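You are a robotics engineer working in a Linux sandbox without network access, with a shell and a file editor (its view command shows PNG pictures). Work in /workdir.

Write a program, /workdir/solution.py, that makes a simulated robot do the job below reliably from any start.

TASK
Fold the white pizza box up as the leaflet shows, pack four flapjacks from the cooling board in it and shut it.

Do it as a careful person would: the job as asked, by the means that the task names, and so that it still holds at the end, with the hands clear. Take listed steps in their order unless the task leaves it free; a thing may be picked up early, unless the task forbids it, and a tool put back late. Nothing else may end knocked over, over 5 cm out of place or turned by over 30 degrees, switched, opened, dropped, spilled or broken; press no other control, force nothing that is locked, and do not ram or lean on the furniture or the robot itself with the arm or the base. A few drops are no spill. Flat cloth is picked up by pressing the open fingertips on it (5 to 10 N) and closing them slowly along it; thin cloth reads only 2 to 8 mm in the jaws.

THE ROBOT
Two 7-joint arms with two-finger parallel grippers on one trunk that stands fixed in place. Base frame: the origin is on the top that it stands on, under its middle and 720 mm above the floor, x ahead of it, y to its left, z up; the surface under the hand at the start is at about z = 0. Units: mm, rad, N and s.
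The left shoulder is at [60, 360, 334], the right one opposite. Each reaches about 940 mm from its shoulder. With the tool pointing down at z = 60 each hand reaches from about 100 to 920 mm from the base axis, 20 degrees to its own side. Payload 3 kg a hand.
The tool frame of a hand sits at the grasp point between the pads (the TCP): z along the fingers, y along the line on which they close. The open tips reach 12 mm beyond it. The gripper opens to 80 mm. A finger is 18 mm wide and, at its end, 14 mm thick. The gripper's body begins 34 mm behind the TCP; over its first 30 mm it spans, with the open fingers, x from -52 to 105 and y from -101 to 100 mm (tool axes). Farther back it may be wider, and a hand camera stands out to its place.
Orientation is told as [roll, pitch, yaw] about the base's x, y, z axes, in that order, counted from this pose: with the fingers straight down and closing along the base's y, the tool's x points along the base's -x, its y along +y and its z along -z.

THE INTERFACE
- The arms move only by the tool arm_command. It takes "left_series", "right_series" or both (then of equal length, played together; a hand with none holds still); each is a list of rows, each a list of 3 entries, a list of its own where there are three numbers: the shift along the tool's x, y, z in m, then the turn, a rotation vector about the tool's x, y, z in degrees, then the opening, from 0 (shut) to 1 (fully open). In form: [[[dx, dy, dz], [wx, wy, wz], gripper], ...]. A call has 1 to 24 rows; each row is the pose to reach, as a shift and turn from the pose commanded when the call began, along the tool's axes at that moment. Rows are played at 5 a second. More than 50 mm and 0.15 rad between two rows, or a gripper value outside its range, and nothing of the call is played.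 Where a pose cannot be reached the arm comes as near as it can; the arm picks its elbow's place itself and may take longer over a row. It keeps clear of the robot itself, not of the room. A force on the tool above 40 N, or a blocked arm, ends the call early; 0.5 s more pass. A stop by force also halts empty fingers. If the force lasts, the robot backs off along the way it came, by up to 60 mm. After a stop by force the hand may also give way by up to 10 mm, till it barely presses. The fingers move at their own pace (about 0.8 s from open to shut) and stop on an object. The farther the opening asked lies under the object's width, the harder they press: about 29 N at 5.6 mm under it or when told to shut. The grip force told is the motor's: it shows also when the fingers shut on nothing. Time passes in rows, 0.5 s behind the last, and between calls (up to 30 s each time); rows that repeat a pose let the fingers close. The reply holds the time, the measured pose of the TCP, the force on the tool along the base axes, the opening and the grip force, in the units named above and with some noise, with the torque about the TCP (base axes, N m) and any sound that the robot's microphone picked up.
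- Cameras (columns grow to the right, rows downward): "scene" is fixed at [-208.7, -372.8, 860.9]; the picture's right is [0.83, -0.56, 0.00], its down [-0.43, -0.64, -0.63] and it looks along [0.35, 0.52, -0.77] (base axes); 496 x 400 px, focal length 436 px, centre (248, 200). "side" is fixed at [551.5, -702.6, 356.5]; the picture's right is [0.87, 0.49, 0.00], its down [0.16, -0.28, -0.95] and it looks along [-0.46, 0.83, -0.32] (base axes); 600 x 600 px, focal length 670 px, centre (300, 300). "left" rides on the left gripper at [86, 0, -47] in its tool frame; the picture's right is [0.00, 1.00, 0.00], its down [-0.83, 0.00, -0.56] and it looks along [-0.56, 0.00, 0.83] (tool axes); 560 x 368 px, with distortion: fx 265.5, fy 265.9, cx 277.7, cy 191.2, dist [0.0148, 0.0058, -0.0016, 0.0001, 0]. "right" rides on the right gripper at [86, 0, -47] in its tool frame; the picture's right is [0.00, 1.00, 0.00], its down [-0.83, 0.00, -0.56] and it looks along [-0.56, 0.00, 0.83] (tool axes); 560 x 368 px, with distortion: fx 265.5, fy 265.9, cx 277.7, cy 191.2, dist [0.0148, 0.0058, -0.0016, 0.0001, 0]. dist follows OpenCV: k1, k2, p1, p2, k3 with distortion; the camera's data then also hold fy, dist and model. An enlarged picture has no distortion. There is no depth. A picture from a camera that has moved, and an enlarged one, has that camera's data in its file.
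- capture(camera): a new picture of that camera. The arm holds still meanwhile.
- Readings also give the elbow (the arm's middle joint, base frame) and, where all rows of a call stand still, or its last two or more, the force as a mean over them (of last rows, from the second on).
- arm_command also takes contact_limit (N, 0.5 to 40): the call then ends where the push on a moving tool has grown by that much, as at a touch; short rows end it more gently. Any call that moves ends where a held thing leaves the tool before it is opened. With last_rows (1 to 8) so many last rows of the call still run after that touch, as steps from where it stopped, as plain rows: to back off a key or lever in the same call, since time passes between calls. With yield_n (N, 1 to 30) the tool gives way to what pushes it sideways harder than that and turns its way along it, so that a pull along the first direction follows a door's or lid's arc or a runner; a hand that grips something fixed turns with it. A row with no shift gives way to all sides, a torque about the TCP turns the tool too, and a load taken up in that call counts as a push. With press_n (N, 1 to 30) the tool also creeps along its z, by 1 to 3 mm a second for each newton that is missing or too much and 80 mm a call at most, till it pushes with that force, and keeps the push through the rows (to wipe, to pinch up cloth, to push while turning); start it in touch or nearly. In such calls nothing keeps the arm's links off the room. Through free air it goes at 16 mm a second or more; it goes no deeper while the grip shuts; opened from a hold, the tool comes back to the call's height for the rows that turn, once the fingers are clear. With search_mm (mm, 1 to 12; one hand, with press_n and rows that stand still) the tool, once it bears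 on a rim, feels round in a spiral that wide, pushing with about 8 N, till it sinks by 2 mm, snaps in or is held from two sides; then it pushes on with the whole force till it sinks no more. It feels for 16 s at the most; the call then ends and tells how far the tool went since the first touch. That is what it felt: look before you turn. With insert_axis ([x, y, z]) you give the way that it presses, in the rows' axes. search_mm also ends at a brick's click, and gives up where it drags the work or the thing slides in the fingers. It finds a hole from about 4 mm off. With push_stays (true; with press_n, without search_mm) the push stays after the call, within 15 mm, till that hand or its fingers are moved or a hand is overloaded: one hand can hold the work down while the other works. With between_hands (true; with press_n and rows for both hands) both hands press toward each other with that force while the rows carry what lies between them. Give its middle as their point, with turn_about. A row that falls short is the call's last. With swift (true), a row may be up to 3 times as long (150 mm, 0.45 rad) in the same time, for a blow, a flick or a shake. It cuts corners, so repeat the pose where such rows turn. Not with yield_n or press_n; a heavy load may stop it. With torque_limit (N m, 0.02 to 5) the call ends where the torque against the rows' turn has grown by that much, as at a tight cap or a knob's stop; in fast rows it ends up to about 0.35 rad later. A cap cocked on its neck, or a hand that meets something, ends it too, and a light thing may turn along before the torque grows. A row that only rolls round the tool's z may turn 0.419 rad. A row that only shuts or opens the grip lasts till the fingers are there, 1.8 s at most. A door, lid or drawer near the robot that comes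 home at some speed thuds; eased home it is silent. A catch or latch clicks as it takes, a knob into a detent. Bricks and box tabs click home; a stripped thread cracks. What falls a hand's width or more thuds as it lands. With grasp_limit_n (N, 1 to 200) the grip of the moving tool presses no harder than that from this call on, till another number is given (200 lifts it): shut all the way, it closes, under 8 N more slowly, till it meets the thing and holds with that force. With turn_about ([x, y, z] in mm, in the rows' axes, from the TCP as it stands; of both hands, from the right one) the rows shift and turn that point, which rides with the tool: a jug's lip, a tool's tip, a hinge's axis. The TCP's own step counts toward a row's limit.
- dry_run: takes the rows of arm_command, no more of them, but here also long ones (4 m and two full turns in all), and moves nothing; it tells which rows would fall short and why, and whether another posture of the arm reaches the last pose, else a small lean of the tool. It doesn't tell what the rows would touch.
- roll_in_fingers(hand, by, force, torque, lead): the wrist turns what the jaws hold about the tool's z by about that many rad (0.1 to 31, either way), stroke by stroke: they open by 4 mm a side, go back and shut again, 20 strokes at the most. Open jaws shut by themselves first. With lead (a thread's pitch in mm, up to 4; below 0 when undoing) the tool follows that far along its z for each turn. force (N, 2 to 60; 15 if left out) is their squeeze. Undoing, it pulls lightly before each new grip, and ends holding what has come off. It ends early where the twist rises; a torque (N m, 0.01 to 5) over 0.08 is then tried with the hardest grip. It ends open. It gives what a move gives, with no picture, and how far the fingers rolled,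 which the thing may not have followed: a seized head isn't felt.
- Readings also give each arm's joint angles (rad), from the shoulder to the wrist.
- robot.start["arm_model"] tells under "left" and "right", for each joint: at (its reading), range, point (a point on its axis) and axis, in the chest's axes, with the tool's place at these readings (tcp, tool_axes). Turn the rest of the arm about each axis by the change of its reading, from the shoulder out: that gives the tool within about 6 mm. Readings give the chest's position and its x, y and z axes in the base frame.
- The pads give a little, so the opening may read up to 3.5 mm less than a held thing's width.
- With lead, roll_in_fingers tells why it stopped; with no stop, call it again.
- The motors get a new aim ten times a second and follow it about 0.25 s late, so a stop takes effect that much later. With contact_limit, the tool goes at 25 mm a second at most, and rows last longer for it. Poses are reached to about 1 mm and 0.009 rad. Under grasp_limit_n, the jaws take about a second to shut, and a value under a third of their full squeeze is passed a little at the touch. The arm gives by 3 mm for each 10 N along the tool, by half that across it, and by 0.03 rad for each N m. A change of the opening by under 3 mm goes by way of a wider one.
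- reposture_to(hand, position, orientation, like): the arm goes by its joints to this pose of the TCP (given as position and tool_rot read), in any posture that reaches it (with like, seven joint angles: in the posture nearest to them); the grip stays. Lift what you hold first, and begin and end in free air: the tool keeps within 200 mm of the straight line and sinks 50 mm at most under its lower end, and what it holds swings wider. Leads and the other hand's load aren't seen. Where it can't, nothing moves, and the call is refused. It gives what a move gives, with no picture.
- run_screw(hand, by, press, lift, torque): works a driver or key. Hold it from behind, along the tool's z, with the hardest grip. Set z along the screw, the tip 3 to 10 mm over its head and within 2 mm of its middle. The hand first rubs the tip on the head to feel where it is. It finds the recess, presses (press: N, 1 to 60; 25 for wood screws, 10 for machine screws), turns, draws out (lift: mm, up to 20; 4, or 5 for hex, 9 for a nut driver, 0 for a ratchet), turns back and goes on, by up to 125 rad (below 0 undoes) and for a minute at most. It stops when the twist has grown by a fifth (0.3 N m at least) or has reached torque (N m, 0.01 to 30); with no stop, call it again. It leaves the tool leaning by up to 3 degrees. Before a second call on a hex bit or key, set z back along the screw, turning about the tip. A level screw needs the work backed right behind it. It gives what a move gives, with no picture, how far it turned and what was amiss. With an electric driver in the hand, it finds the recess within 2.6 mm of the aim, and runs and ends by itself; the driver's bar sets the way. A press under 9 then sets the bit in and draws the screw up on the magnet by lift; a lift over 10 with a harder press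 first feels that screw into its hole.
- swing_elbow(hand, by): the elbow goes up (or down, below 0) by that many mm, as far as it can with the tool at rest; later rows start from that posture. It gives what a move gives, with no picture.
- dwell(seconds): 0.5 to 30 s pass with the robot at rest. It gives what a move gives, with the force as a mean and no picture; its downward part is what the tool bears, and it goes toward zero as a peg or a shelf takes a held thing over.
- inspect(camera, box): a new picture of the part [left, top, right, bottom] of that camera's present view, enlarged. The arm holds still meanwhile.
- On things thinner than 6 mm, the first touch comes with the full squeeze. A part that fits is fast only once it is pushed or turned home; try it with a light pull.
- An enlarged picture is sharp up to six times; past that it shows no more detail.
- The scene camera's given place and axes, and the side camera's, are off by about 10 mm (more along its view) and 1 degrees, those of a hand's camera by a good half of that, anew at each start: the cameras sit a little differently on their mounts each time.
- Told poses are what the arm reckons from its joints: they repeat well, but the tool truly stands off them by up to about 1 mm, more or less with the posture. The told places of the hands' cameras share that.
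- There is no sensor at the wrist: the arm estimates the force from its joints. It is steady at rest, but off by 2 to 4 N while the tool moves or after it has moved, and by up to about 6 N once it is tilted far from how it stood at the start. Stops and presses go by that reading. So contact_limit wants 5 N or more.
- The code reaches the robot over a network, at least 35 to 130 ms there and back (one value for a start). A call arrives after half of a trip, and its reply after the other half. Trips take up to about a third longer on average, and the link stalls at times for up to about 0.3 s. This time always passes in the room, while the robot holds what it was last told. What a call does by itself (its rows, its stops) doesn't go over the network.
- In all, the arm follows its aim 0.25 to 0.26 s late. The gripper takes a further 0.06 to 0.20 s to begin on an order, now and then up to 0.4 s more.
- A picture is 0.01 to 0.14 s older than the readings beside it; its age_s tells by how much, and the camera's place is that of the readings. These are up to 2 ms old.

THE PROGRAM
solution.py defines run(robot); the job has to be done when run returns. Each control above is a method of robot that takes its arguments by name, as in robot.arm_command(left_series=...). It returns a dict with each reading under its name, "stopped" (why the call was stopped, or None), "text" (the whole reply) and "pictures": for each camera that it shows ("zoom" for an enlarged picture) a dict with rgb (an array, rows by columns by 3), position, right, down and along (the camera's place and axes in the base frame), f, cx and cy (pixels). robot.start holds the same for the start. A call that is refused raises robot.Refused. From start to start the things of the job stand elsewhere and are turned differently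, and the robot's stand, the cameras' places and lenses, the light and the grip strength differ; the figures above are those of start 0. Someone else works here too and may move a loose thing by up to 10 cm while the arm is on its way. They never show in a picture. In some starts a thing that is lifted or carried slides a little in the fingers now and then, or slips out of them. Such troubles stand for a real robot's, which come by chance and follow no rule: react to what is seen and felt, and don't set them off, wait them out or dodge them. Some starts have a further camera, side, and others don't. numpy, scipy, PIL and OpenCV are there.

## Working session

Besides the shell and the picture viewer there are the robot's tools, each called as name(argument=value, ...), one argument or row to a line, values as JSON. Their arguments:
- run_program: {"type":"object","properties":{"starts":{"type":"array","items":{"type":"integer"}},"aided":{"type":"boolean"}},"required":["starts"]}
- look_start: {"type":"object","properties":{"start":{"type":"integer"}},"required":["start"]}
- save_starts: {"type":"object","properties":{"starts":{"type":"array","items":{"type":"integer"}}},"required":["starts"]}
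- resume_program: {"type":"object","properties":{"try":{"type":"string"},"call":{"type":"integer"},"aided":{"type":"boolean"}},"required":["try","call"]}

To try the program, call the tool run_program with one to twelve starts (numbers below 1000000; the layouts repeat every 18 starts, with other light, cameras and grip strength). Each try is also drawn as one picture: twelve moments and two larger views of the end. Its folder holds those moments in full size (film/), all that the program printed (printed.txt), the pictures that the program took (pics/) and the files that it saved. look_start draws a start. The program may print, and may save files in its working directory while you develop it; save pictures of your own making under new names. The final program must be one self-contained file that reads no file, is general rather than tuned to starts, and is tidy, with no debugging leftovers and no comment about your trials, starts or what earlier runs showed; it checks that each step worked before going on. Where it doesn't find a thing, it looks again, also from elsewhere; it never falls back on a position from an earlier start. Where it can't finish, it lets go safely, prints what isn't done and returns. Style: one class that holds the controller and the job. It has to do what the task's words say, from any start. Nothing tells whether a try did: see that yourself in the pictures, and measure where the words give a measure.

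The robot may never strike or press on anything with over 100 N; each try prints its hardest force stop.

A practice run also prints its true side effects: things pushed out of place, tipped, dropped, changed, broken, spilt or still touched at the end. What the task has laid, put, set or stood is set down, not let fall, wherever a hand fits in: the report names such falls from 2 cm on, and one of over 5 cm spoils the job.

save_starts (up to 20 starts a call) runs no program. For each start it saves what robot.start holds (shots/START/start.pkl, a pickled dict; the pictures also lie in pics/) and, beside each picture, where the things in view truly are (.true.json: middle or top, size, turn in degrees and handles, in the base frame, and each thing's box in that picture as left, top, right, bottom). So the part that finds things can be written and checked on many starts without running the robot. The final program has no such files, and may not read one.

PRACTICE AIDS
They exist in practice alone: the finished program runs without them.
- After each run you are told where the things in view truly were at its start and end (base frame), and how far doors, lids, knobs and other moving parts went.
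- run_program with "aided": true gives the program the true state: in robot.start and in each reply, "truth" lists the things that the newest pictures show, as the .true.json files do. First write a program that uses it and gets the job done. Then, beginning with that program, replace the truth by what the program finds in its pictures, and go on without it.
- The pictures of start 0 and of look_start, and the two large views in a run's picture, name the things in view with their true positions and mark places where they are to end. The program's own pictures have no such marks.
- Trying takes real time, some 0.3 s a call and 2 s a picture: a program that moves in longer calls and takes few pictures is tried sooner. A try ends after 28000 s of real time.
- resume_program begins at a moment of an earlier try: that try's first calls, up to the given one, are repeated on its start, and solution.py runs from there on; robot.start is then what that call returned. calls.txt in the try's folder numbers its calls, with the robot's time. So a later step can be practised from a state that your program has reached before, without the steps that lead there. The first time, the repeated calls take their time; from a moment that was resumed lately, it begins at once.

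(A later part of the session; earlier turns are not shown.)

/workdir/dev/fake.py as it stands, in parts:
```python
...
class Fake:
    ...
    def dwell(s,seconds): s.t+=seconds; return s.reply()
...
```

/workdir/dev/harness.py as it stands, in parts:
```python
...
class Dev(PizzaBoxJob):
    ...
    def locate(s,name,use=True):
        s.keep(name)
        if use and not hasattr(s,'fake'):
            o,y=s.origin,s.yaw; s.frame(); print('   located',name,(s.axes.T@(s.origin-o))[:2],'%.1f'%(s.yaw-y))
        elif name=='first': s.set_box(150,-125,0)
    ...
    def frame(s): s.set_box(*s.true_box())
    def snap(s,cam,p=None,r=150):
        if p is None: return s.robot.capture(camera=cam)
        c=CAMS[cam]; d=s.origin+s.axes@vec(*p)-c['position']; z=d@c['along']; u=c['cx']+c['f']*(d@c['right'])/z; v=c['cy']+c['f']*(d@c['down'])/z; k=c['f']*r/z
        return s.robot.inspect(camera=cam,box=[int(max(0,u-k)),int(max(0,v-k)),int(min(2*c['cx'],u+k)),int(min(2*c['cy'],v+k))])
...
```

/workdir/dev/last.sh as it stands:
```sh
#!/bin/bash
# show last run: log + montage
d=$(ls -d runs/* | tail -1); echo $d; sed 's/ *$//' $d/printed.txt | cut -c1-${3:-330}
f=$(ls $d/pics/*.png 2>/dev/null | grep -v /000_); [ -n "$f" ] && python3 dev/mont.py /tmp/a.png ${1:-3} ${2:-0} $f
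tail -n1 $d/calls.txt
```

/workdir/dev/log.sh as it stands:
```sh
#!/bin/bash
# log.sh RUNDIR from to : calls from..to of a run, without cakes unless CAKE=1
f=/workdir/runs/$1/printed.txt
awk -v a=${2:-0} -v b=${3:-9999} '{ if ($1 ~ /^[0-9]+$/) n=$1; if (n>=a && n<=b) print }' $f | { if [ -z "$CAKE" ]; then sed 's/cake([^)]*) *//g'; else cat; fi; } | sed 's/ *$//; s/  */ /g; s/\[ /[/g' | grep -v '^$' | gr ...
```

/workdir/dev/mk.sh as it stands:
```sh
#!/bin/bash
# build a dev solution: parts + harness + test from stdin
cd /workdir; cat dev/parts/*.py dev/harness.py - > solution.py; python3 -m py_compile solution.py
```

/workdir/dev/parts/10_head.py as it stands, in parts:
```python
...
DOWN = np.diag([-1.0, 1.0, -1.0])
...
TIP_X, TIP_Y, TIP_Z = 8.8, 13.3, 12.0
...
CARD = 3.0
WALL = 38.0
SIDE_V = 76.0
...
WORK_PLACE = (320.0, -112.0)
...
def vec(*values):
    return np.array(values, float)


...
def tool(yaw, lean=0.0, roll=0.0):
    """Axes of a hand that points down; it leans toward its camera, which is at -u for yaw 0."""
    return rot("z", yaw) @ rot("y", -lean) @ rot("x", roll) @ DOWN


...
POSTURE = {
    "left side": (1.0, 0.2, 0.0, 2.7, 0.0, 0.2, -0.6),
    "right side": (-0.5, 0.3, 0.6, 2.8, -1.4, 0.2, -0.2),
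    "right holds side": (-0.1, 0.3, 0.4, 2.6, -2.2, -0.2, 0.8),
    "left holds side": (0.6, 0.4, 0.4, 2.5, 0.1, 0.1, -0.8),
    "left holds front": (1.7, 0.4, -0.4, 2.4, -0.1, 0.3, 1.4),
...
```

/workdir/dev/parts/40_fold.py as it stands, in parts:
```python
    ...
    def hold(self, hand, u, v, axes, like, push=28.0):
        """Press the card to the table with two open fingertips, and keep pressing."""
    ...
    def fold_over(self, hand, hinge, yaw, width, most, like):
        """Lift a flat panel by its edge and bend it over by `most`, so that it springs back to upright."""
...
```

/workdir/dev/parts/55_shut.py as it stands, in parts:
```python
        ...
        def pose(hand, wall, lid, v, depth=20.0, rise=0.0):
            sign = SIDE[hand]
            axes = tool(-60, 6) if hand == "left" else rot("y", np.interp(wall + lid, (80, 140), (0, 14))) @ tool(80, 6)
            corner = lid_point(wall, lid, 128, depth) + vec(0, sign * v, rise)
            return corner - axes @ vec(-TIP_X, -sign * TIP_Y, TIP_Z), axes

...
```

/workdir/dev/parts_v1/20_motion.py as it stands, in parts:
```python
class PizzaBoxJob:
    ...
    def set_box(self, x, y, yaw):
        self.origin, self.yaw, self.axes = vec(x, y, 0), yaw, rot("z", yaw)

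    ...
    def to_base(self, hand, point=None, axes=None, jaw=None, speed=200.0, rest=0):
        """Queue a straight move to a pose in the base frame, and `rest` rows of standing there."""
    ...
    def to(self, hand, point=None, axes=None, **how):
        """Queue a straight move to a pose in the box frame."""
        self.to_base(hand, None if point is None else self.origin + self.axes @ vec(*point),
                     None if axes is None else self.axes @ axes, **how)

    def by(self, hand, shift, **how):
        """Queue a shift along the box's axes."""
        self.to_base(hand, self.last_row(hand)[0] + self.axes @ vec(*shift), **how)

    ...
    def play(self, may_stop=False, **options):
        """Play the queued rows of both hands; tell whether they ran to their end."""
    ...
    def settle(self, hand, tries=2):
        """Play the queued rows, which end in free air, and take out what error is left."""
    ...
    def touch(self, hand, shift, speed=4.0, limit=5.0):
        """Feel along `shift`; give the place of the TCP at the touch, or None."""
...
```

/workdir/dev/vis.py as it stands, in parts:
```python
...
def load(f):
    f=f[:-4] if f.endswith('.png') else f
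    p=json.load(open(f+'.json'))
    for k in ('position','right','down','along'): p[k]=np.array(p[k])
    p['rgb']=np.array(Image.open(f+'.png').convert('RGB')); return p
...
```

```bash
cd /workdir; grep -n raise_lid runs/066_start9/printed.txt | head -3; dev/log.sh 066_start9 118 145; echo -----;  dev/log.sh 066_start10 118 145
```

```text
139:129 raise_lid  t264 R[317.    0.3  14.8] F[0 0 0] w0.0  
140:130 raise_lid  t266 R[316.9   0.1  12.6] F[0 0 1] w0.0  TOUCH6
141:131 raise_lid  t267 R[315.9   0.   12.7] F[1 0 0] w0.0  
118 click_tabs t245 L[-78. 44.1 20.2] F[-1 0 -1] w10.2 wt=55
119 click_tabs t247 R[-77.5 -63.2 56.9] F[1 -3 15] w0.0 iw=112 ls=88 rs=88 wt=68 stopped in row 4 (left hand): the held thing left the tool; the commanded pose is now the measured one
120 click_tabs t248 R[-77.4 -63. 55.3] F[3 -5 22] w0.0 iw=100 wt=80 heard: click, click
121 click_tabs t250 L[-78. 44.6 19.8] F[1 0 0] w9.0
122 let_go t251 R[-78.3 -61.6 78.7] F[-2 0 -1] w0.0 fw=90
123 fold_lid t253 R[71. -109.8 109.1] F[-1 1 0] w0.0
124 fold_lid repo t257 R[110.3 -90.6 109.4] F[0 0 0] w0.0
 located front [0. 1.] 0.0
126 fold_lid t259 R[200.4 -40.1 109.7] F[0 -1 1] w0.0
127 fold_lid repo t260 R[200.1 -40.1 109.7] F[0 -1 0] w0.0
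128 slide_box t262 L[-77.8 43.4 20. ] F[0 0 -2] w9.1 BOX(259,-129,2 y0 t0)
129 raise_lid t264 R[317. 0.3 14.8] F[0 0 0] w0.0
130 raise_lid t266 R[316.9 0.1 12.6] F[0 0 1] w0.0 TOUCH6
131 raise_lid t267 R[315.9 0. 12.7] F[1 0 0] w0.0
132 raise_lid t268 R[315.7 -0.1 13.7] F[0 -1 -1] w0.0
133 raise_lid t270 R[311.3 -0.8 13.7] F[0 0 0] w0.0 BOX(257,-129,2 y0 t0) TOUCH8
134 raise_lid t276 R[285.1 -0.7 104.7] F[1 -1 0] w0.0
135 raise_lid t279 R[309.5 0. 15.9] F[1 -1 0] w0.0
136 raise_lid t284 R[184.3 -1.3 166.6] F[1 0 0] w0.0
137 raise_lid t287 R[118. -1.6 168.6] F[1 1 1] w0.0
138 raise_lid t290 R[131.7 -0.3 18.3] F[5 0 5] w0.0
139 raise_lid t296 R[89.1 -0.6 45.1] F[0 2 0] w0.0
140 raise_lid dwel t308 L[-79.1 43.7 19.7] F[0 1 0] w9.1 R[89.1 -0.6 45.1] F[0 2 0] w0.0
141 raise_lid t312 R[179. -1.4 67. ] F[1 1 1] w0.0
142 fold_lid t314 R[249.8 -41.7 260.2] F[1 2 0] w0.0
143 fold_lid repo t316 R[240.2 -50.3 269.7] F[0 1 1] w0.0
144 slide_box t319 L[-78.8 43.3 19.8] F[0 -1 -1] w9.1 BOX(335,-140,2 y-5 t0)
-----
118 click_tabs t246 R[-78.2 -99.9 89.9] F[0 1 5] w0.0
119 click_tabs repo t247 R[-78.3 -80.4 80. ] F[-1 0 4] w0.0
120 click_tabs t248 R[-78.3 -63.9 60.5] F[-1 -1 4] w0.0
121 click_tabs t250 L[-77.4 44.2 21.6] F[0 0 1] w9.2 wt=57
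122 click_tabs t252 R[-77.6 -62.8 55.2] F[1 -4 20] w0.0 iw=100 ls=88 rs=88 wt=81 heard: click, click
123 click_tabs t254 L[-77.2 44.4 21.1] F[0 3 2] w9.2
124 let_go t255 R[-78. -61.9 79.6] F[0 -2 5] w0.0 fw=90
125 fold_lid t257 R[70.2 -109.3 109.3] F[-1 -1 4] w0.0
126 fold_lid repo t260 R[110.2 -90.5 110. ] F[1 0 4] w0.0
 located front [1. 1.] 0.0
128 fold_lid t263 R[200.1 -39.3 109.8] F[-1 -1 4] w0.0
129 fold_lid repo t264 R[199.8 -39.2 109.7] F[0 -1 3] w0.0
130 slide_box t266 L[-78.4 43.2 22. ] F[1 1 0] w9.2 BOX(258,-129,2 y0 t0)
131 raise_lid t268 R[316.7 -0.5 14.8] F[0 0 5] w0.0
132 raise_lid t269 R[317. 0.7 15.1] F[1 0 3] w0.0
133 raise_lid t270 R[317.2 0.6 12.5] F[0 0 4] w0.0 TOUCH6
134 raise_lid t271 R[315.7 0.7 12.7] F[0 1 4] w0.0
135 raise_lid t272 R[316.4 0.1 13.5] F[0 0 6] w0.0
136 raise_lid t275 R[310. -1.1 14.3] F[1 0 4] w0.0 TOUCH10
137 raise_lid t280 R[286.1 -1.1 105.1] F[7 -1 6] w0.0 BOX(254,-129,2 y0 t0) bw~9 l=18 lf=2
138 raise_lid t284 R[308.9 -1.3 16. ] F[3 0 5] w0.0 bw~-1 l=2 lf=1
139 raise_lid t289 R[184.8 -0.1 167.9] F[2 -1 8] w0.0 BOX(256,-129,2 y0 t0) iw=101 l=60 lf=70
140 raise_lid t291 R[118.6 -0.3 170.9] F[2 -2 11] w0.0 l=84 lf=93
141 raise_lid t295 R[131.9 -0.9 18.4] F[2 0 8] w0.0 bw=-2 l=2
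142 raise_lid t300 R[89.4 -0.8 45.4] F[-1 0 4] w0.0 l=11
143 raise_lid dwel t313 L[-79.9 43.2 21.5] F[1 1 1] w9.2 R[89.4 -0.7 45.3] F[-1 0 3] w0.0 wt=80
144 raise_lid t316 R[179.2 -0.5 66.9] F[0 0 5] w0.0 lf=58
145 fold_lid t319 R[250.5 -39.6 260.3] F[-1 1 5] w0.0
```

```bash
cd /workdir; for r in 066_start9 066_start10 $(ls runs | grep ^064); do echo == $r; dev/log.sh $r 0 400 | grep roll_front | sed -n '5,22p' | cut -c1-150; done
```

```text
== 066_start9
97 roll_front t203 L[-179.1 0.8 12.2] F[-2 1 1] w0.0 TOUCH7
98 roll_front t204 L[-178. 0.5 12.1] F[-3 2 1] w0.0
99 roll_front t205 L[-179.2 0.1 13.6] F[0 0 0] w0.0
100 roll_front t207 L[-174.9 -0.1 13.1] F[-14 1 1] w0.0
101 roll_front t210 L[-153.7 0.3 46.7] F[-11 5 8] w0.0 BOX(325,-114,1 y0 t0) iw=43 wt=20
102 roll_front t213 L[-169.7 -0.2 19.8] F[-8 1 1] w0.0 iw=19 wt=7
103 roll_front t217 L[-112. 42. 80.4] F[-2 -4 2] w33.4 fw=68 iw=35 lfe=84 rfe=85 wt=18
104 roll_front t221 L[-74.4 42.8 55.4] F[-3 2 5] w45.4 fw=92 iw=46 lfe=103 rfe=103 wt=48
105 roll_front t223 L[-69.6 42. 46.9] F[0 0 7] w42.2 iw=63 lfe=97 rfe=97
106 roll_front t225 L[-68.1 42.7 35.8] F[2 -2 3] w35.7 fw=87 iw=86 lfe=89 ls=82 rfe=89 wt=46
107 roll_front t227 L[-70.7 42.3 26.8] F[-3 1 7] w22.2 fw=89 iw=109 lfe=90 ls=84 rfe=90 rs=84 wt=44
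108 roll_front t228 L[-72.1 42.7 25.9] F[2 0 2] w21.6 iw=110 ls=85 rs=85 wt=46 stopped in row 2 (left hand): the held thing left the tool; the command
109 roll_front t229 L[-72.1 43.4 21.3] F[4 0 4] w21.8 iw=113
110 roll_front t230 L[-77. 44. 20.1] F[3 0 0] w9.6 fw=91 iw=124 ls=86 rs=86 wt=54
111 roll_front t232 L[-77.5 44. 20. ] F[4 0 -1] w8.6 iw=122 wt=57
== 066_start10
99 roll_front t206 L[-180.1 0.6 12.6] F[0 1 2] w0.0 TOUCH7
100 roll_front t207 L[-179.2 1.4 12.6] F[0 1 0] w0.0
101 roll_front t208 L[-177.9 -0.5 13.7] F[0 1 0] w0.0
102 roll_front t209 L[-174.1 -0.1 13.4] F[-13 1 2] w0.0 BOX(324,-116,1 y1 t0)
103 roll_front t213 L[-153.2 -0.4 47.1] F[-7 3 9] w0.0 iw=41 wt=21
104 roll_front t215 L[-169.2 -0.8 19.7] F[-6 1 4] w0.0 iw=19 wt=7
105 roll_front t219 L[-111.3 42.2 79.9] F[-2 -3 2] w34.0 fw=72 iw=32 lfe=85 rfe=85 wt=17
106 roll_front t223 L[-73.9 43.4 55.3] F[-1 2 5] w46.2 fw=93 iw=41 lfe=106 rfe=106 wt=51
107 roll_front t225 L[-68.5 42.2 47.9] F[1 0 9] w42.2 iw=69 lfe=101 rfe=100 wt=40
108 roll_front t227 L[-67.4 43.1 34.8] F[3 -1 3] w36.0 fw=87 iw=86 lfe=89 ls=83 rfe=89 rs=83 wt=47
109 roll_front t229 L[-69. 42.7 28.3] F[0 1 2] w26.4 fw=89 iw=104 lfe=90 ls=84 rfe=90 rs=84 wt=44 stopped in row 4 (left hand): the held thing left th
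110 roll_front t231 L[-69.5 42.9 26.7] F[1 1 0] w26.1 iw=105 stopped in row 1 (left hand): the held thing left the tool; the commanded pose is now the
111 roll_front t231 L[-70.3 42.9 25.7] F[2 0 2] w25.7 iw=107
112 roll_front t233 L[-71.8 43.2 23. ] F[5 -2 2] w21.4 iw=112 ls=85 rs=85 wt=46
113 roll_front t234 L[-77.3 43.2 22.1] F[1 -2 1] w8.9 fw=91 iw=123 ls=86 rs=86 wt=55
114 roll_front t236 L[-77.4 43.2 21.9] F[1 -2 1] w8.9 iw=122 wt=58
== 064_start10
== 064_start12
== 064_start3
96 roll_front t212 L[-178.3 0.3 12.4] F[-1 0 2] w0.0
97 roll_front t213 L[-178.8 -0.6 12.6] F[0 1 1] w0.0
98 roll_front t215 L[-174. -0.2 12.5] F[-10 1 3] w0.0
99 roll_front t218 L[-154.8 -0.7 46.5] F[-10 3 9] w0.0 BOX(365,-115,1 y5 t0) iw=18 wt=39
100 roll_front t220 L[-169.8 -0.4 18.4] F[-6 1 3] w0.0 iw=4 wt=16
101 roll_front t224 L[-112.8 42.3 79.5] F[-2 -2 2] w34.0 fw=72 iw=10 lfe=85 rfe=86 wt=30
102 roll_front t229 L[-75.3 42.6 56.3] F[-6 3 9] w48.1 fw=92 iw=29 lfe=103 rfe=103 wt=59
103 roll_front t231 L[-69.8 42.3 46.2] F[-1 -1 6] w42.6 fw=89 iw=58 lfe=95 ls=82 rfe=95 rs=82 wt=56
104 roll_front t233 L[-68.3 42.6 35.4] F[1 -2 3] w35.7 fw=87 iw=74 lfe=90 ls=84 rfe=90 rs=84 wt=60
105 roll_front t234 L[-69.1 42.9 26. ] F[2 1 7] w25.8 iw=93 lfe=89 rfe=89
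106 roll_front t236 L[-70.8 43.2 22.5] F[5 1 5] w21.4 fw=88 iw=101 ls=86 rs=86 wt=59
107 roll_front t237 L[-75.6 43.2 21.2] F[4 0 1] w10.5 fw=90 iw=116 ls=87 rs=87 wt=61
108 roll_front t239 L[-76.3 43.2 21.2] F[4 3 1] w8.8 iw=118
== 064_start5
== 064_start6
95 roll_front t204 L[-178.6 -0.3 12.6] F[-1 1 -1] w0.0
96 roll_front t205 L[-178.8 -0. 13.4] F[-1 2 0] w0.0
97 roll_front t206 L[-174.2 0.8 12.8] F[-16 3 1] w0.0 BOX(349,-113,1 y1 t0)
98 roll_front t210 L[-153.3 0.6 47.3] F[-11 4 8] w0.0 BOX(351,-113,1 y2 t0) iw=39 wt=24
99 roll_front t212 L[-169.5 0.1 19.5] F[-8 1 0] w0.0 iw=17 wt=8
100 roll_front t216 L[-112.1 44.2 80.6] F[-3 -2 1] w34.1 fw=71 iw=28 lfe=85 rfe=85 wt=18
101 roll_front t221 L[-73. 43.6 55.4] F[-2 1 5] w45.8 fw=92 iw=38 lfe=100 rfe=99 wt=54
102 roll_front t222 L[-69.8 43.1 47.9] F[-4 2 7] w41.8 iw=61 lfe=98 rfe=98 wt=48
103 roll_front t224 L[-68.2 43. 35.6] F[0 0 6] w35.6 fw=88 iw=87 lfe=91 ls=82 rfe=91 wt=46
104 roll_front t226 L[-68.3 43.4 28.7] F[0 1 2] w29.5 iw=98 lfe=89 ls=84 rfe=89 rs=84 stopped in row 4 (left hand): the held thing left the tool; the 
105 roll_front t228 L[-70.7 43.4 25.9] F[0 0 4] w25.7 iw=107
106 roll_front t229 L[-72.1 43.3 22.7] F[1 0 4] w22.0 iw=111 ls=85 rs=85 wt=48
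107 roll_front t230 L[-76.4 43.5 21.8] F[4 0 0] w11.2 fw=91 iw=122 ls=86 rs=86 wt=52
108 roll_front t232 L[-77.2 43.6 21.2] F[3 0 0] w8.8 wt=58
== 064_start9
```

```bash
cd /workdir; ls runs/066_start11 runs/066_start11/film; cat dev/vis.py dev/mont.py; nproc; free -g; python3 - <<'E'
import pickle
h=pickle.load(open('runs/066_start11/hist.pkl','rb'))
for t in h[105]['truth']: print({k:v for k,v in t.items() if k not in('box','boxes')})
E
```

```text
runs/066_start11:
calls.txt
film
film.png
hist.pkl
look_002_first.pkl
look_004_second.pkl
look_006_slots.pkl
look_014_flat.pkl
look_017_flat.pkl
look_039_left_side.pkl
look_060_right_side.pkl
look_074_back_ears.pkl
look_089_front_ears.pkl
pics
printed.txt
solution.py

runs/066_start11/film:
00_0s.png
01_13s.png
02_31s.png
03_44s.png
04_76s.png
05_87s.png
06_106s.png
07_129s.png
08_155s.png
09_173s.png
10_205s.png
11_219s.png
import numpy as np, cv2, json
from PIL import Image
def load(f):
    f=f[:-4] if f.endswith('.png') else f
    p=json.load(open(f+'.json'))
    for k in ('position','right','down','along'): p[k]=np.array(p[k])
    p['rgb']=np.array(Image.open(f+'.png').convert('RGB')); return p
def proj(p,X):
    d=np.asarray(X,float)-p['position']; z=d@p['along']; x=d@p['right']/z; y=d@p['down']/z
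    if p.get('dist') is not None:
        k1,k2,p1,p2,k3=p['dist']; r=x*x+y*y; k=1+r*(k1+r*(k2+r*k3))
        x,y=x*k+2*p1*x*y+p2*(r+2*x*x),y*k+p1*(r+2*y*y)+2*p2*x*y
    return np.stack([p['cx']+p['f']*x,p['cy']+p.get('fy',p['f'])*y],-1)
def rect(p,o,a,b,ar,br,s):
    A,Bb=np.meshgrid(np.arange(ar[0],ar[1],1/s),np.arange(br[0],br[1],1/s))
    X=np.array(o)+A[...,None]*np.array(a)+Bb[...,None]*np.array(b)
    uv=(proj(p,X)-0.5).astype(np.float32)
    return cv2.remap(p['rgb'],uv[...,0],uv[...,1],cv2.INTER_LINEAR)
def grid(im,ar,br,s,step=10):
    o=im.copy()
    for a in range(int(np.ceil(ar[0]/step))*step,ar[1],step):
        x=int((a-ar[0])*s); cv2.line(o,(x,0),(x,im.shape[0]),(0,255,255),1)
    for a in range(int(np.ceil(br[0]/step))*step,br[1],step):
        x=int((a-br[0])*s); cv2.line(o,(0,x),(im.shape[1],x),(0,255,255),1)
    o=cv2.addWeighted(o,.3,im,.7,0)
    for a in range(int(np.ceil(ar[0]/step))*step,ar[1],step): cv2.putText(o,str(a),(int((a-ar[0])*s),10),0,.35,(255,255,0))
    for a in range(int(np.ceil(br[0]/step))*step,br[1],step): cv2.putText(o,str(a),(0,int((a-br[0])*s)),0,.35,(255,255,0))
    return o
import sys
from PIL import Image, ImageDraw
def mont(files,out,cols=2,w=None):
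    ims=[Image.open(f).convert('RGB') for f in files]
    if w: ims=[i.resize((w,int(i.size[1]*w/i.size[0])),Image.LANCZOS) for i in ims]
    W=max(i.size[0] for i in ims);H=max(i.size[1] for i in ims)
    rows=(len(ims)+cols-1)//cols
    im=Image.new('RGB',(W*cols,H*rows))
    for k,i in enumerate(ims):
        im.paste(i,(k%cols*W,k//cols*H))
        ImageDraw.Draw(im).text((k%cols*W+3,k//cols*H+3),'/'.join(files[k].split('/')[-3::2]),fill=(255,255,0))
    im.save(out)
if __name__=='__main__':
    mont(sys.argv[4:],sys.argv[1],int(sys.argv[2]),int(sys.argv[3]))
2
               total        used        free      shared  buff/cache   available
Mem:               3           0           3           0           0           3
Swap:              0           0           0
{'name': 'white pizza box', 'centre': [325.0, -113.0, 1.0], 'size': [153.0, 163.0, 3.0], 'yaw': -89.0, 'tilt': 0, 'foot_top_z': [0.0, 3.0]}
{'name': 'flapjack', 'centre': [202.0, 226.0, 19.0], 'size': [46.0, 52.0, 21.0], 'yaw': -91.0, 'tilt': 0, 'foot_top_z': [8.0, 29.0]}
{'name': 'white pizza box inside', 'top': [327.0, -112.0, 3.0], 'size': [126.0, 126.0], 'yaw': -89.0}
{'name': 'flapjack', 'centre': [98.0, 226.0, 19.0], 'size': [46.0, 52.0, 21.0], 'yaw': -84.0, 'tilt': 0, 'foot_top_z': [8.0, 29.0]}
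{'name': 'flapjack', 'centre': [202.0, 134.0, 19.0], 'size': [46.0, 52.0, 21.0], 'yaw': -83.0, 'tilt': 0, 'foot_top_z': [8.0, 29.0]}
{'name': 'flapjack', 'centre': [98.0, 134.0, 19.0], 'size': [46.0, 52.0, 21.0], 'yaw': -87.0, 'tilt': 0, 'foot_top_z': [8.0, 29.0]}
{'name': 'white pizza box left front ear', 'centre': [255.0, -55.0, 24.0], 'handles': [[263.0, -72.0, 18.0]], 'moves': 'turns', 'axis': [0.0, 0.16, 0.99], 'pivot': [246.0, -34.0, 21.0], 'now': 113.7, 'shut_open': [90.0, 0.0]}
{'name': 'white pizza box wall top', 'centre': [248.0, -114.0, 42.0], 'moves': 'turns', 'axis': [-0.02, 1.0, 0.0], 'pivot': [246.0, -114.0, 39.0], 'now': 31.9, 'shut_open': [90.0, 0.0]}
{'name': 'white pizza box inner wall', 'centre': [268.0, -113.0, 41.0], 'handles': [[279.0, -113.0, 38.0]], 'moves': 'turns', 'axis': [-0.02, 1.0, 0.0], 'pivot': [250.0, -114.0, 45.0], 'now': 67.5, 'shut_open': [90.0, 0.0]}
{'name': 'white pizza box back wall', 'centre': [426.0, -111.0, 1.0], 'moves': 'turns', 'axis': [0.02, -1.0, 0.0], 'pivot': [407.0, -111.0, 1.0], 'now': 0.3, 'shut_open': [90.0, 0.0]}
{'name': 'white pizza box right back ear', 'centre': [408.0, -169.0, 23.0], 'handles': [[411.0, -153.0, 21.0]], 'moves': 'turns', 'axis': [0.0, -0.15, 0.99], 'pivot': [405.0, -191.0, 21.0], 'now': 80.0, 'shut_open': [90.0, 0.0]}
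{'name': 'white pizza box front wall', 'centre': [245.0, -114.0, 21.0], 'moves': 'turns', 'axis': [-0.02, 1.0, 0.0], 'pivot': [244.0, -114.0, 2.0], 'now': 93.7, 'shut_open': [90.0, 0.0]}
{'name': 'white pizza box left back ear', 'centre': [406.0, -53.0, 23.0], 'handles': [[408.0, -70.0, 18.0]], 'moves': 'turns', 'axis': [0.0, -0.16, -0.99], 'pivot': [402.0, -32.0, 21.0], 'now': 81.6, 'shut_open': [90.0, 0.0]}
{'name': 'white pizza box left side', 'centre': [324.0, -33.0, 20.0], 'moves': 'turns', 'axis': [1.0, 0.02, 0.0], 'pivot': [324.0, -36.0, 1.0], 'now': 80.7, 'shut_open': [90.0, 0.0]}
{'name': 'white pizza box right side', 'centre': [326.0, -192.0, 20.0], 'moves': 'turns', 'axis': [-1.0, -0.02, 0.0], 'pivot': [326.0, -189.0, 1.0], 'now': 81.4, 'shut_open': [90.0, 0.0]}
{'name': 'white pizza box right front ear', 'centre': [259.0, -172.0, 23.0], 'handles': [[267.0, -156.0, 22.0]], 'moves': 'turns', 'axis': [0.0, 0.15, -0.99], 'pivot': [248.0, -193.0, 21.0], 'now': 117.8, 'shut_open': [90.0, 0.0]}
```

```bash
cd /workdir/dev; ./mk.sh <<'E'
def test(j):
    j.frame()
    j.snap('right'); j.snap('left'); j.snap('scene',(-70,0,30),110)
    try: j.snap('side',(-70,0,30),110)
    except Exception as e: print(e)
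E
```

```text
(no output)
```

resume_program(
  try="066_start11",
  call=106,
  aided=true,
)

```text
start 11: the program ran to its end; ended at 218 s after 4 calls; force stops 0; side effects: bake box is still touched; bake box inner is still touched; picture: runs/067_start11/film.png
truly, at the start (base frame, mm): white pizza box middle [201.0, -111.0, 2.0], turned -90.0 degrees; flapjack middle [202.0, 226.0, 19.0], turned -91.0 degrees; white pizza box inside top [203.0, -111.0, 3.0], turned -90.0 degrees; flapjack middle [98.0, 226.0, 19.0], turned -84.0 degrees; flapjack middle [202.0, 134.0, 19.0], turned -83.0 degrees; flapjack middle [98.0, 134.0, 19.0], turned -87.0 degrees; leaflet middle [453.0, 307.0, 133.0], turned -91.0 degrees; white pizza box lid flap middle [488.0, -109.0, 2.0], turned to 0.0 degrees (shut 90.0, open 0.0); white pizza box left lid wing middle [399.0, -23.0, 2.0], turned to 0.0 degrees (shut 90.0, open 0.0); white pizza box lid middle [397.0, -110.0, 2.0], turned to 0.0 degrees (shut 90.0, open 0.0); white pizza box right lid wing middle [401.0, -196.0, 2.0], turned to 0.0 degrees (shut 90.0, open 0.0); white pizza box left back ear middle [300.0, -15.0, 2.0], turned to 0.0 degrees (shut 90.0, open 0.0); white pizza box back wall middle [302.0, -110.0, 2.0], turned to -0.0 degrees (shut 90.0, open 0.0)
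truly, at the end (base frame, mm): white pizza box middle [325.0, -113.0, 1.0], turned -89.0 degrees; flapjack middle [202.0, 226.0, 19.0], turned -91.0 degrees; white pizza box inside top [327.0, -112.0, 3.0], turned -89.0 degrees; flapjack middle [98.0, 226.0, 19.0], turned -84.0 degrees; flapjack middle [202.0, 134.0, 19.0], turned -83.0 degrees; flapjack middle [98.0, 134.0, 19.0], turned -87.0 degrees; white pizza box left front ear middle [255.0, -55.0, 24.0], turned to 113.7 degrees (shut 90.0, open 0.0); white pizza box wall top middle [248.0, -114.0, 42.0], turned to 32.1 degrees (shut 90.0, open 0.0); white pizza box inner wall middle [268.0, -113.0, 41.0], turned to 67.5 degrees (shut 90.0, open 0.0); white pizza box back wall middle [426.0, -111.0, 1.0], turned to 0.3 degrees (shut 90.0, open 0.0); white pizza box right back ear middle [408.0, -169.0, 23.0], turned to 80.0 degrees (shut 90.0, open 0.0); white pizza box front wall middle [245.0, -114.0, 21.0], turned to 93.6 degrees (shut 90.0, open 0.0); white pizza box left back ear middle [406.0, -53.0, 23.0], turned to 81.6 degrees (shut 90.0, open 0.0); white pizza box left side middle [324.0, -33.0, 20.0], turned to 80.8 degrees (shut 90.0, open 0.0); white pizza box right side middle [326.0, -192.0, 20.0], turned to 81.6 degrees (shut 90.0, open 0.0); white pizza box right front ear middle [259.0, -172.0, 23.0], turned to 117.7 degrees (shut 90.0, open 0.0)
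truly, parts that move: white pizza box lid flap turns from 90 (shut) to 0 (open) degrees: 0 at the start, 0 to 0 on the way, 0 at the end; white pizza box left lid wing turns from 90 (shut) to 0 (open) degrees: 0 at the start, 0 to 0.1 on the way, 0.1 at the end; white pizza box lid turns from 90 (shut) to 0 (open) degrees: 0 at the start, -0.2 to 0.1 on the way, 0 at the end; white pizza box right lid wing turns from 90 (shut) to 0 (open) degrees: 0 at the start, 0 to 0.1 on the way, 0.1 at the end; white pizza box left back ear turns from 90 (shut) to 0 (open) degrees: 0 at the start, -27.4 to 152.7 on the way, 81.6 at the end; white pizza box back wall turns from 90 (shut) to 0 (open) degrees: -0 at the start, -0.2 to 0.3 on the way, 0.3 at the end; white pizza box right back ear turns from 90 (shut) to 0 (open) degrees: 0 at the start, -32.2 to 149.5 on the way, 80 at the end; white pizza box left side turns from 90 (shut) to 0 (open) degrees: 0 at the start, -0.1 to 145.7 on the way, 80.8 at the end
```

```bash
cd /workdir; dev/last.sh 2 600
```

```text
runs/067_start11
1 snap capt t0 BOX(325,-113,1 y1 t0) cake(-116,341,19 y-2 t0) cake(-118,249,19 y5 t0) cake(-220,343,19 y4 t0) cake(-222,251,19 y1 t0) fw=94 iw=68 lbe=82 lfe=114 ls=81 rbe=80 rfe=118 rs=81 wt=32
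2 snap capt t0
3 snap insp t0
4 snap insp t0

110 218.3 s inspect
```

View /tmp/a.png

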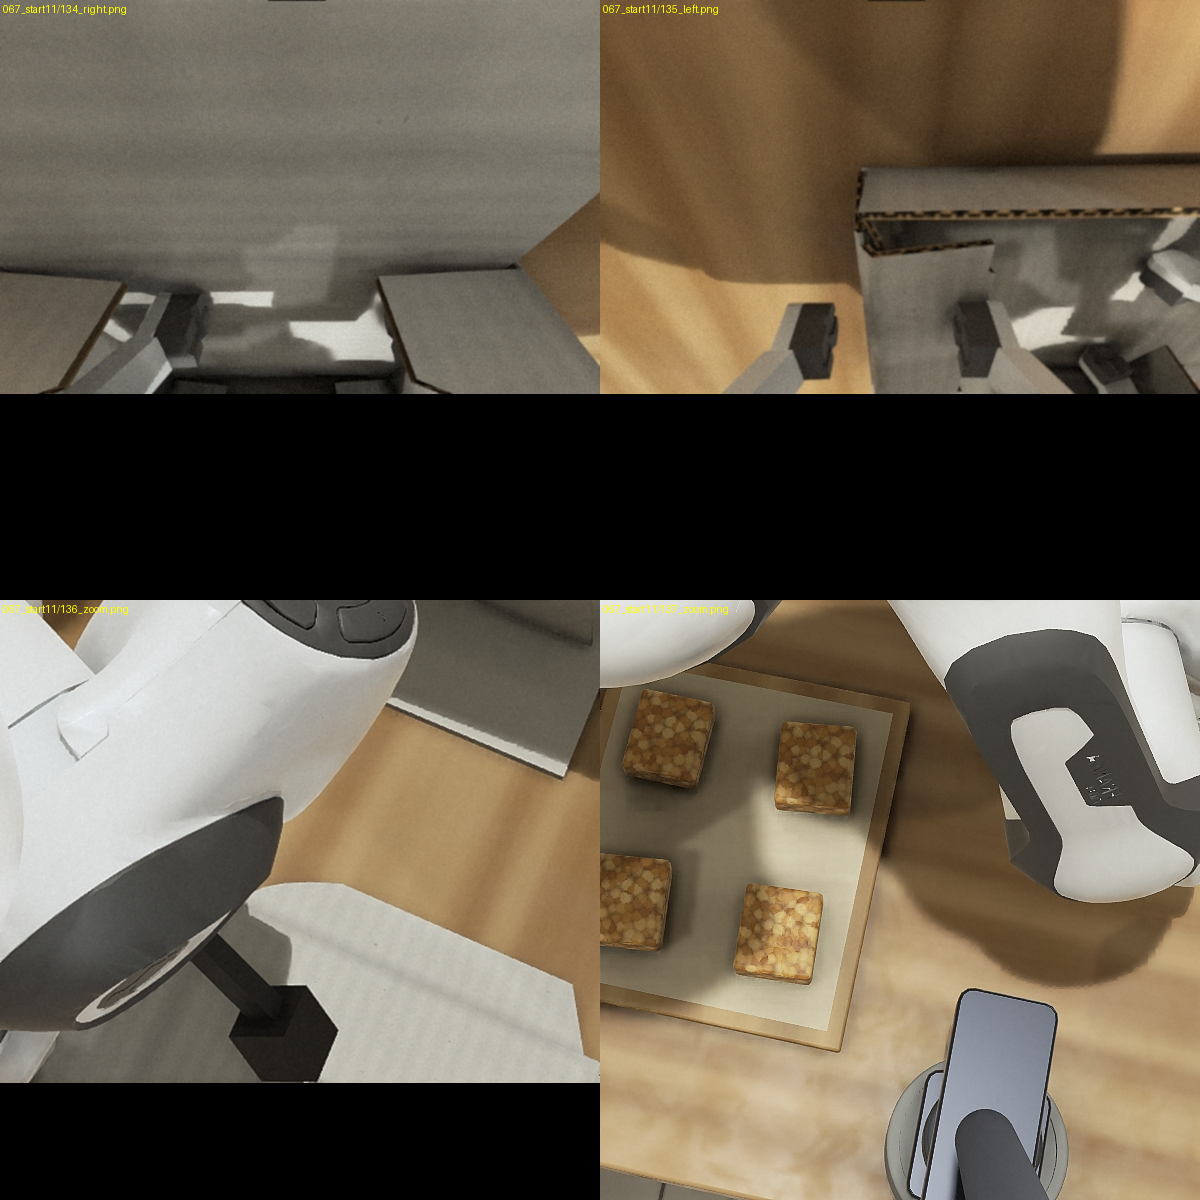

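```bash
cd /workdir; python3 - <<'E'
import json,glob
for s in range(18):
    for f in glob.glob(f'shots/{s}/pics/*.true.json'):
        T=json.load(open(f)); T=T if isinstance(T,list) else T.get('things',T)
        b=[t for t in T if t['name']=='white pizza box']
        if b: print(s,b[0]['centre'][:2],b[0]['yaw']+90,end=' | '); break
E
cd dev; ./mk.sh <<'E'
def test(j):
    j.to_base("right", (400, -125, 250), DOWN)
    j.to_base("right", (340, -125, 200), tool(0, -35))
    j.play(); j.frame()
    axes = tool(0, -35)
    edge = axes @ vec(-TIP_X, 0, TIP_Z)
    j.to("right", vec(-60, 0, 60) - edge, axes, jaw=80)
    j.to("right", vec(-80, 0, CARD + 3) - edge, axes, speed=100)
    j.settle("right", 1)
    top = j.touch("right", (0, 0, -8))
    j.by("right", (7, 0, -2.2), speed=8)
    j.play()
    hook = vec(-73, 0, 0) - edge
    hook[2] = top[2] - 3.5
    o,y=j.origin,j.yaw
    for k in np.linspace(0,1,6):
        j.set_box(*(o[:2]+k*(WORK_PLACE-o[:2])), y*(1-k))
        j.to("right", hook, axes, speed=40)
        j.play()
    j.by("right", (-3, 0, 10), speed=50)
    j.to("right", (30, 0, 120))
    j.locate('x')
E
```

```text
0 [159.0, -129.0] -5.0 | 1 [170.0, -124.0] 4.0 | 2 [170.0, -125.0] -9.0 | 3 [136.0, -126.0] 2.0 | 4 [168.0, -124.0] -2.0 | 5 [179.0, -124.0] -5.0 | 6 [168.0, -112.0] -2.0 | 7 [180.0, -126.0] 8.0 | 8 [158.0, -114.0] -3.0 | 9 [188.0, -116.0] -1.0 | 10 [159.0, -128.0] -2.0 | 11 [201.0, -111.0] 0.0 | 12 [166.0, -126.0] -2.0 | 13 [158.0, -113.0] 2.0 | 14 [148.0, -130.0] 6.0 | 15 [169.0, -132.0] 4.0 | 16 [134.0, -128.0] 2.0 | 17 [223.0, -135.0] 1.0 | 
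```

run_program(
  starts=[5,10],
  aided=true,
)

```text
start 5: the program ran to its end; ended at 20 s after 13 calls; force stops 0; side effects: none; picture: runs/068_start5/film.png
truly, at the start (base frame, mm): white pizza box middle [179.0, -124.0, 2.0], turned -95.0 degrees; flapjack middle [202.0, 226.0, 19.0], turned -91.0 degrees; white pizza box inside top [181.0, -124.0, 3.0], turned -95.0 degrees; flapjack middle [98.0, 226.0, 19.0], turned -84.0 degrees; flapjack middle [202.0, 134.0, 19.0], turned -83.0 degrees; flapjack middle [98.0, 134.0, 19.0], turned -87.0 degrees; leaflet middle [469.0, 302.0, 133.0], turned -81.0 degrees; white pizza box lid flap middle [465.0, -148.0, 2.0], turned to 0.0 degrees (shut 90.0, open 0.0); white pizza box left lid wing middle [385.0, -55.0, 2.0], turned to 0.0 degrees (shut 90.0, open 0.0); white pizza box lid middle [375.0, -140.0, 2.0], turned to 0.0 degrees (shut 90.0, open 0.0); light switch middle [739.0, 550.0, 430.0], turned to 8.0 degrees (shut -8.0, open 8.0); white pizza box left back ear middle [287.0, -37.0, 2.0], turned to 0.0 degrees (shut 90.0, open 0.0); white pizza box right lid wing middle [370.0, -227.0, 2.0], turned to 0.0 degrees (shut 90.0, open 0.0); white pizza box back wall middle [280.0, -132.0, 2.0], turned to -0.0 degrees (shut 90.0, open 0.0); white pizza box right back ear middle [271.0, -227.0, 2.0], turned to 0.0 degrees (shut 90.0, open 0.0); white pizza box left side middle [187.0, -29.0, 2.0], turned to 0.0 degrees (shut 90.0, open 0.0)
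truly, at the end (base frame, mm): white pizza box middle [322.0, -119.0, 2.0], turned -91.0 degrees; flapjack middle [202.0, 226.0, 19.0], turned -91.0 degrees; white pizza box inside top [324.0, -119.0, 3.0], turned -91.0 degrees; flapjack middle [98.0, 226.0, 19.0], turned -84.0 degrees; flapjack middle [202.0, 134.0, 19.0], turned -83.0 degrees; flapjack middle [98.0, 134.0, 19.0], turned -87.0 degrees; white pizza box back wall middle [423.0, -120.0, 2.0], turned to -0.0 degrees (shut 90.0, open 0.0); white pizza box left side middle [323.0, -23.0, 2.0], turned to 0.1 degrees (shut 90.0, open 0.0); white pizza box right side middle [321.0, -214.0, 2.0], turned to 0.1 degrees (shut 90.0, open 0.0); white pizza box left back ear middle [423.0, -24.0, 2.0], turned to 0.0 degrees (shut 90.0, open 0.0); white pizza box right back ear middle [421.0, -215.0, 2.0], turned to 0.1 degrees (shut 90.0, open 0.0); white pizza box front wall middle [221.0, -118.0, 2.0], turned to 0.1 degrees (shut 90.0, open 0.0); white pizza box wall top middle [199.0, -117.0, 2.0], turned to -0.0 degrees (shut 90.0, open 0.0); white pizza box left front ear middle [221.0, -22.0, 2.0], turned to 0.1 degrees (shut 90.0, open 0.0); white pizza box right front ear middle [219.0, -213.0, 2.0], turned to 0.1 degrees (shut 90.0, open 0.0); white pizza box lid middle [518.0, -121.0, 2.0], turned to 0.0 degrees (shut 90.0, open 0.0)
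truly, parts that move: white pizza box lid flap turns from 90 (shut) to 0 (open) degrees: 0 at the start, 0 to 0 on the way, 0 at the end; white pizza box left lid wing turns from 90 (shut) to 0 (open) degrees: 0 at the start, 0 to 0 on the way, 0 at the end; white pizza box lid turns from 90 (shut) to 0 (open) degrees: 0 at the start, 0 to 0 on the way, 0 at the end; light switch turns from -8 (shut) to 8 (open) degrees: 8 at the start, 8 to 8 on the way, 8 at the end; white pizza box left back ear turns from 90 (shut) to 0 (open) degrees: 0 at the start, 0 to 0 on the way, 0 at the end; white pizza box right lid wing turns from 90 (shut) to 0 (open) degrees: 0 at the start, 0 to 0 on the way, 0 at the end; white pizza box back wall turns from 90 (shut) to 0 (open) degrees: -0 at the start, -0 to -0 on the way, -0 at the end; white pizza box right back ear turns from 90 (shut) to 0 (open) degrees: 0 at the start, 0 to 0.1 on the way, 0.1 at the end

start 10: the program ran to its end; ended at 21 s after 13 calls; force stops 0; side effects: none; picture: runs/068_start10/film.png
truly, at the start (base frame, mm): white pizza box middle [159.0, -128.0, 2.0], turned -92.0 degrees; flapjack middle [98.0, 134.0, 19.0], turned -87.0 degrees; white pizza box inside top [160.0, -128.0, 3.0], turned -92.0 degrees; flapjack middle [202.0, 134.0, 19.0], turned -83.0 degrees; flapjack middle [202.0, 226.0, 19.0], turned -91.0 degrees; flapjack middle [98.0, 226.0, 19.0], turned -84.0 degrees; leaflet middle [459.0, 318.0, 133.0], turned -96.0 degrees; white pizza box left lid wing middle [360.0, -47.0, 2.0], turned to 0.0 degrees (shut 90.0, open 0.0); white pizza box lid flap middle [446.0, -136.0, 2.0], turned to 0.0 degrees (shut 90.0, open 0.0)
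truly, at the end (base frame, mm): white pizza box middle [321.0, -118.0, 2.0], turned -90.0 degrees; flapjack middle [98.0, 134.0, 19.0], turned -87.0 degrees; white pizza box inside top [323.0, -118.0, 3.0], turned -90.0 degrees; flapjack middle [202.0, 134.0, 19.0], turned -83.0 degrees; flapjack middle [202.0, 226.0, 19.0], turned -91.0 degrees; flapjack middle [98.0, 226.0, 19.0], turned -84.0 degrees; white pizza box back wall middle [422.0, -119.0, 2.0], turned to -0.0 degrees (shut 90.0, open 0.0); white pizza box left side middle [321.0, -23.0, 2.0], turned to 0.1 degrees (shut 90.0, open 0.0); white pizza box right side middle [320.0, -214.0, 2.0], turned to 0.0 degrees (shut 90.0, open 0.0); white pizza box left back ear middle [421.0, -23.0, 2.0], turned to 0.1 degrees (shut 90.0, open 0.0); white pizza box right back ear middle [420.0, -214.0, 2.0], turned to 0.0 degrees (shut 90.0, open 0.0); white pizza box front wall middle [220.0, -118.0, 2.0], turned to 0.1 degrees (shut 90.0, open 0.0); white pizza box wall top middle [198.0, -118.0, 2.0], turned to -0.0 degrees (shut 90.0, open 0.0); white pizza box left front ear middle [220.0, -23.0, 2.0], turned to 0.0 degrees (shut 90.0, open 0.0); white pizza box right front ear middle [219.0, -213.0, 2.0], turned to 0.0 degrees (shut 90.0, open 0.0); white pizza box lid middle [517.0, -119.0, 2.0], turned to 0.0 degrees (shut 90.0, open 0.0)
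truly, parts that move: white pizza box left lid wing turns from 90 (shut) to 0 (open) degrees: 0 at the start, 0 to 0 on the way, 0 at the end; white pizza box lid flap turns from 90 (shut) to 0 (open) degrees: 0 at the start, 0 to 0 on the way, 0 at the end; white pizza box lid turns from 90 (shut) to 0 (open) degrees: 0 at the start, 0 to 0 on the way, 0 at the end; white pizza box back wall turns from 90 (shut) to 0 (open) degrees: -0 at the start, -0 to -0 on the way, -0 at the end; white pizza box right lid wing turns from 90 (shut) to 0 (open) degrees: 0 at the start, 0 to 0 on the way, 0 at the end; white pizza box left back ear turns from 90 (shut) to 0 (open) degrees: 0 at the start, 0 to 0.1 on the way, 0.1 at the end; white pizza box right back ear turns from 90 (shut) to 0 (open) degrees: 0 at the start, 0 to 0 on the way, 0 at the end; white pizza box left side turns from 90 (shut) to 0 (open) degrees: 0 at the start, 0 to 0.1 on the way, 0.1 at the end
```

```bash
cd /workdir; for r in $(ls runs | tail -2); do echo $r; dev/log.sh $r; done
```

```text
068_start10
1 test t3 R[20.2 -13. 199.8] F[2 -1 6] w79.9 BOX(159,-128,2 y-2 t0)
2 test t6 R[-79.6 -0.7 20.4] F[-1 0 5] w79.9
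3 test t7 R[-81. 0.2 21.3] F[-2 0 5] w79.9
4 test t9 R[-80.8 0.6 18.3] F[0 0 3] w79.9 TOUCH5
5 test t10 R[-73.3 0.4 16.7] F[-2 -1 12] w79.9 BOX(161,-128,2 y-1 t0)
6 test t11 R[-72.8 0.4 16.2] F[-1 0 14] w79.9
7 test t13 R[-73.3 0.3 16. ] F[0 -2 9] w79.9 BOX(192,-127,2 y-2 t0)
8 test t14 R[-74.2 0.2 16.3] F[-4 1 10] w79.9 BOX(223,-125,2 y-1 t0)
9 test t16 R[-73.4 0.3 16.1] F[-2 -2 9] w79.9 BOX(256,-122,2 y-1 t0)
10 test t17 R[-73.5 0.1 16.1] F[-2 -1 9] w79.9 BOX(288,-121,2 y0 t0)
11 test t19 R[-73.8 0.6 16.2] F[-3 0 7] w79.9 BOX(320,-118,2 y0 t0)
12 keep t21 R[29.2 -0.1 121.7] F[-1 0 4] w79.9
 located x [1. -6.] 0.0
068_start5
1 test t3 R[19.7 -13.3 200.4] F[0 -1 1] w80.0 BOX(179,-124,2 y-5 t0)
2 test t5 R[-80.8 -0.5 20.4] F[-1 -2 0] w80.0
3 test t6 R[-79.8 0.3 21.7] F[-1 -2 0] w80.0
4 test t8 R[-79.6 0.5 18.1] F[0 -3 2] w80.0 TOUCH7
5 test t10 R[-73.3 0.5 16. ] F[0 -1 0] w80.0 BOX(181,-124,2 y-5 t0)
6 test t10 R[-73.2 0.5 15.8] F[0 -2 4] w80.0
7 test t12 R[-73.2 0.4 15.8] F[-3 -1 6] w80.0 BOX(208,-124,2 y-4 t0)
8 test t13 R[-72.9 0.1 15.9] F[-2 -2 5] w80.0 BOX(237,-123,2 y-3 t0)
9 test t15 R[-73.1 -0.4 15.6] F[-3 -3 8] w80.0 BOX(265,-122,2 y-2 t0)
10 test t16 R[-72.6 0.1 15.6] F[-1 0 4] w80.0 BOX(294,-120,2 y-1 t0)
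11 test t17 R[-72.8 -0.1 15.7] F[-3 -2 7] w80.0 BOX(321,-118,2 y-1 t0)
12 keep t19 R[30.6 -1. 120.5] F[-1 -1 1] w80.0
 located x [2.1 -7. ] -0.6
```

```bash
cd /workdir; dev/log.sh 066_start11 14 60 | cut -c1-130; cd dev; ./mk.sh <<'E'
def test(j):
    j.frame()
    j.hold("right", 22, -50, tool(90, 12), POSTURE["right side"])
    at = j.pose("left")[0]
    j.to_base("left", (at[0] - 20, at[1], max(at[2], 350)), DOWN)
    j.to_base("left", (330, 200, 350))
    j.to_base("left", (250, 130, 260), tool(-45))
    j.play()
    j.fold_over("left", (-30, SIDE_V), -90, WALL, 168, POSTURE["left side"])
    j.robot.dwell(seconds=10)
    j.robot.dwell(seconds=30)
E
```

```text
 located flat [1. 0.] 0.0
15 fold_sides t25 R[119.7 -49.7 140.4] F[-2 -2 -4] w50.1
16 fold_sides repo t28 R[120.2 -50. 140.4] F[0 -1 -4] w50.1
 located flat [0. 0.] 0.0
18 hold t30 R[21.8 -50.1 89.8] F[1 -1 -1] w64.1
19 hold repo t31 R[22.1 -50. 80.1] F[0 0 0] w64.1
20 hold t33 R[21.7 -49.8 16.7] F[1 -2 3] w64.1
21 hold t35 R[21.7 -49.7 16.2] F[0 -7 25] w64.1
22 fold_sides t38 L[-71.9 241.9 259.9] F[0 -3 1] w80.1
23 fold_over t40 L[-31. 129. 79.8] F[-1 -3 1] w0.0
24 fold_over repo t42 L[-29.3 128.7 80.2] F[-2 -1 0] w0.0
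25 fold_over t43 L[-30.6 127.6 14.5] F[-1 -2 0] w0.0
26 fold_over t44 L[-29.1 128.2 15.2] F[-1 -2 0] w0.0
27 fold_over t46 L[-29. 128.1 12.2] F[-2 -1 0] w0.0 TOUCH8
28 fold_over t47 L[-29.2 126.8 12.4] F[-2 -1 0] w0.0
29 fold_over t48 L[-30.5 127. 13.4] F[-1 -1 -1] w0.0
30 fold_over t50 L[-30.1 123.4 13.1] F[0 17 8] w0.0
31 fold_over t53 L[-31.2 108.1 42.9] F[-6 14 12] w0.0 ls=50
32 fold_over t55 L[-30. 120.2 15.1] F[1 2 2] w0.0 ls=22
33 fold_over t60 L[-30.3 80. 39.9] F[0 4 2] w0.0 ls=106
34 fold_over t64 L[-30.1 64.3 30.4] F[-3 8 11] w0.0 lbe=-17 lfe=-17 ls=143
35 fold_over dwel t76 L[-30. 63.3 29.3] F[-2 6 10] w0.0 R[21.7 -50.1 16.2] F[0 -6 29] w64.1 lbe=-27 lfe=-28 ls=146
36 fold_over t78 L[-30.4 105.6 63.1] F[-2 -2 1] w0.0 lbe=-13 lfe=-13 ls=87
37 let_go t79 R[21.7 -48.4 58.8] F[0 1 -3] w64.1
38 keep t80 R[90. -70.3 130.2] F[-2 0 -2] w80.1
 located left side [0. 0.] 0.6
40 fold_sides t82 R[69.9 -130.6 89.8] F[1 0 -1] w80.1
41 hold t83 L[10.4 38.3 90.9] F[-1 -1 1] w64.4
42 hold repo t84 L[9.7 38. 80.4] F[-2 -1 2] w64.4
43 hold t86 L[10.1 37.8 16.6] F[-1 -1 4] w64.4
44 hold t87 L[11. 36.4 16.4] F[-3 7 23] w64.4 BOX(321,-114,1 y1 t0)
45 fold_over t89 R[50.3 -129.2 80.7] F[1 -2 -2] w0.0
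46 fold_over repo t89 R[50.2 -129.6 79.7] F[0 -2 -3] w0.0
47 fold_over t91 R[50.3 -127.6 15.3] F[0 -1 -1] w0.0
48 fold_over t93 R[50. -127.5 12.2] F[0 -1 -1] w0.0 TOUCH8
49 fold_over t94 R[49.4 -126.6 12.4] F[1 -1 -2] w0.0
50 fold_over t95 R[50.9 -127.1 13.4] F[0 -1 -3] w0.0
51 fold_over t96 R[51.8 -123.9 13.2] F[0 -20 0] w0.0
52 fold_over t99 R[52.4 -108.6 43. ] F[0 -19 9] w0.0 rs=51
53 fold_over t101 R[50.8 -121. 16.2] F[0 -10 -2] w0.0 rs=23
54 fold_over t106 R[50.9 -79.4 39.9] F[-1 -6 1] w0.0 BOX(323,-113,1 y1 t0) rs=110
55 fold_over t110 R[50.8 -64.9 30.4] F[-3 -13 11] w0.0 rbe=-20 rfe=-20 rs=144
56 fold_over dwel t122 L[12. 36.4 16.3] F[-2 8 27] w64.4 R[51.3 -63.7 28.9] F[-1 -11 9] w0.0 rbe=-32 rfe=-32 rs=147
57 fold_over t124 R[50.9 -105.2 62.7] F[0 -1 -2] w0.0 rbe=-15 rfe=-15 rs=88
58 let_go t126 L[9.7 36.4 75.9] F[-1 0 0] w64.4
59 keep t127 L[-89.8 29.4 90. ] F[0 -2 0] w64.4 R[90.9 -70.5 130.8] F[-2 -2 -5] w79.5
 located right side [1. -1.] 0.6
```

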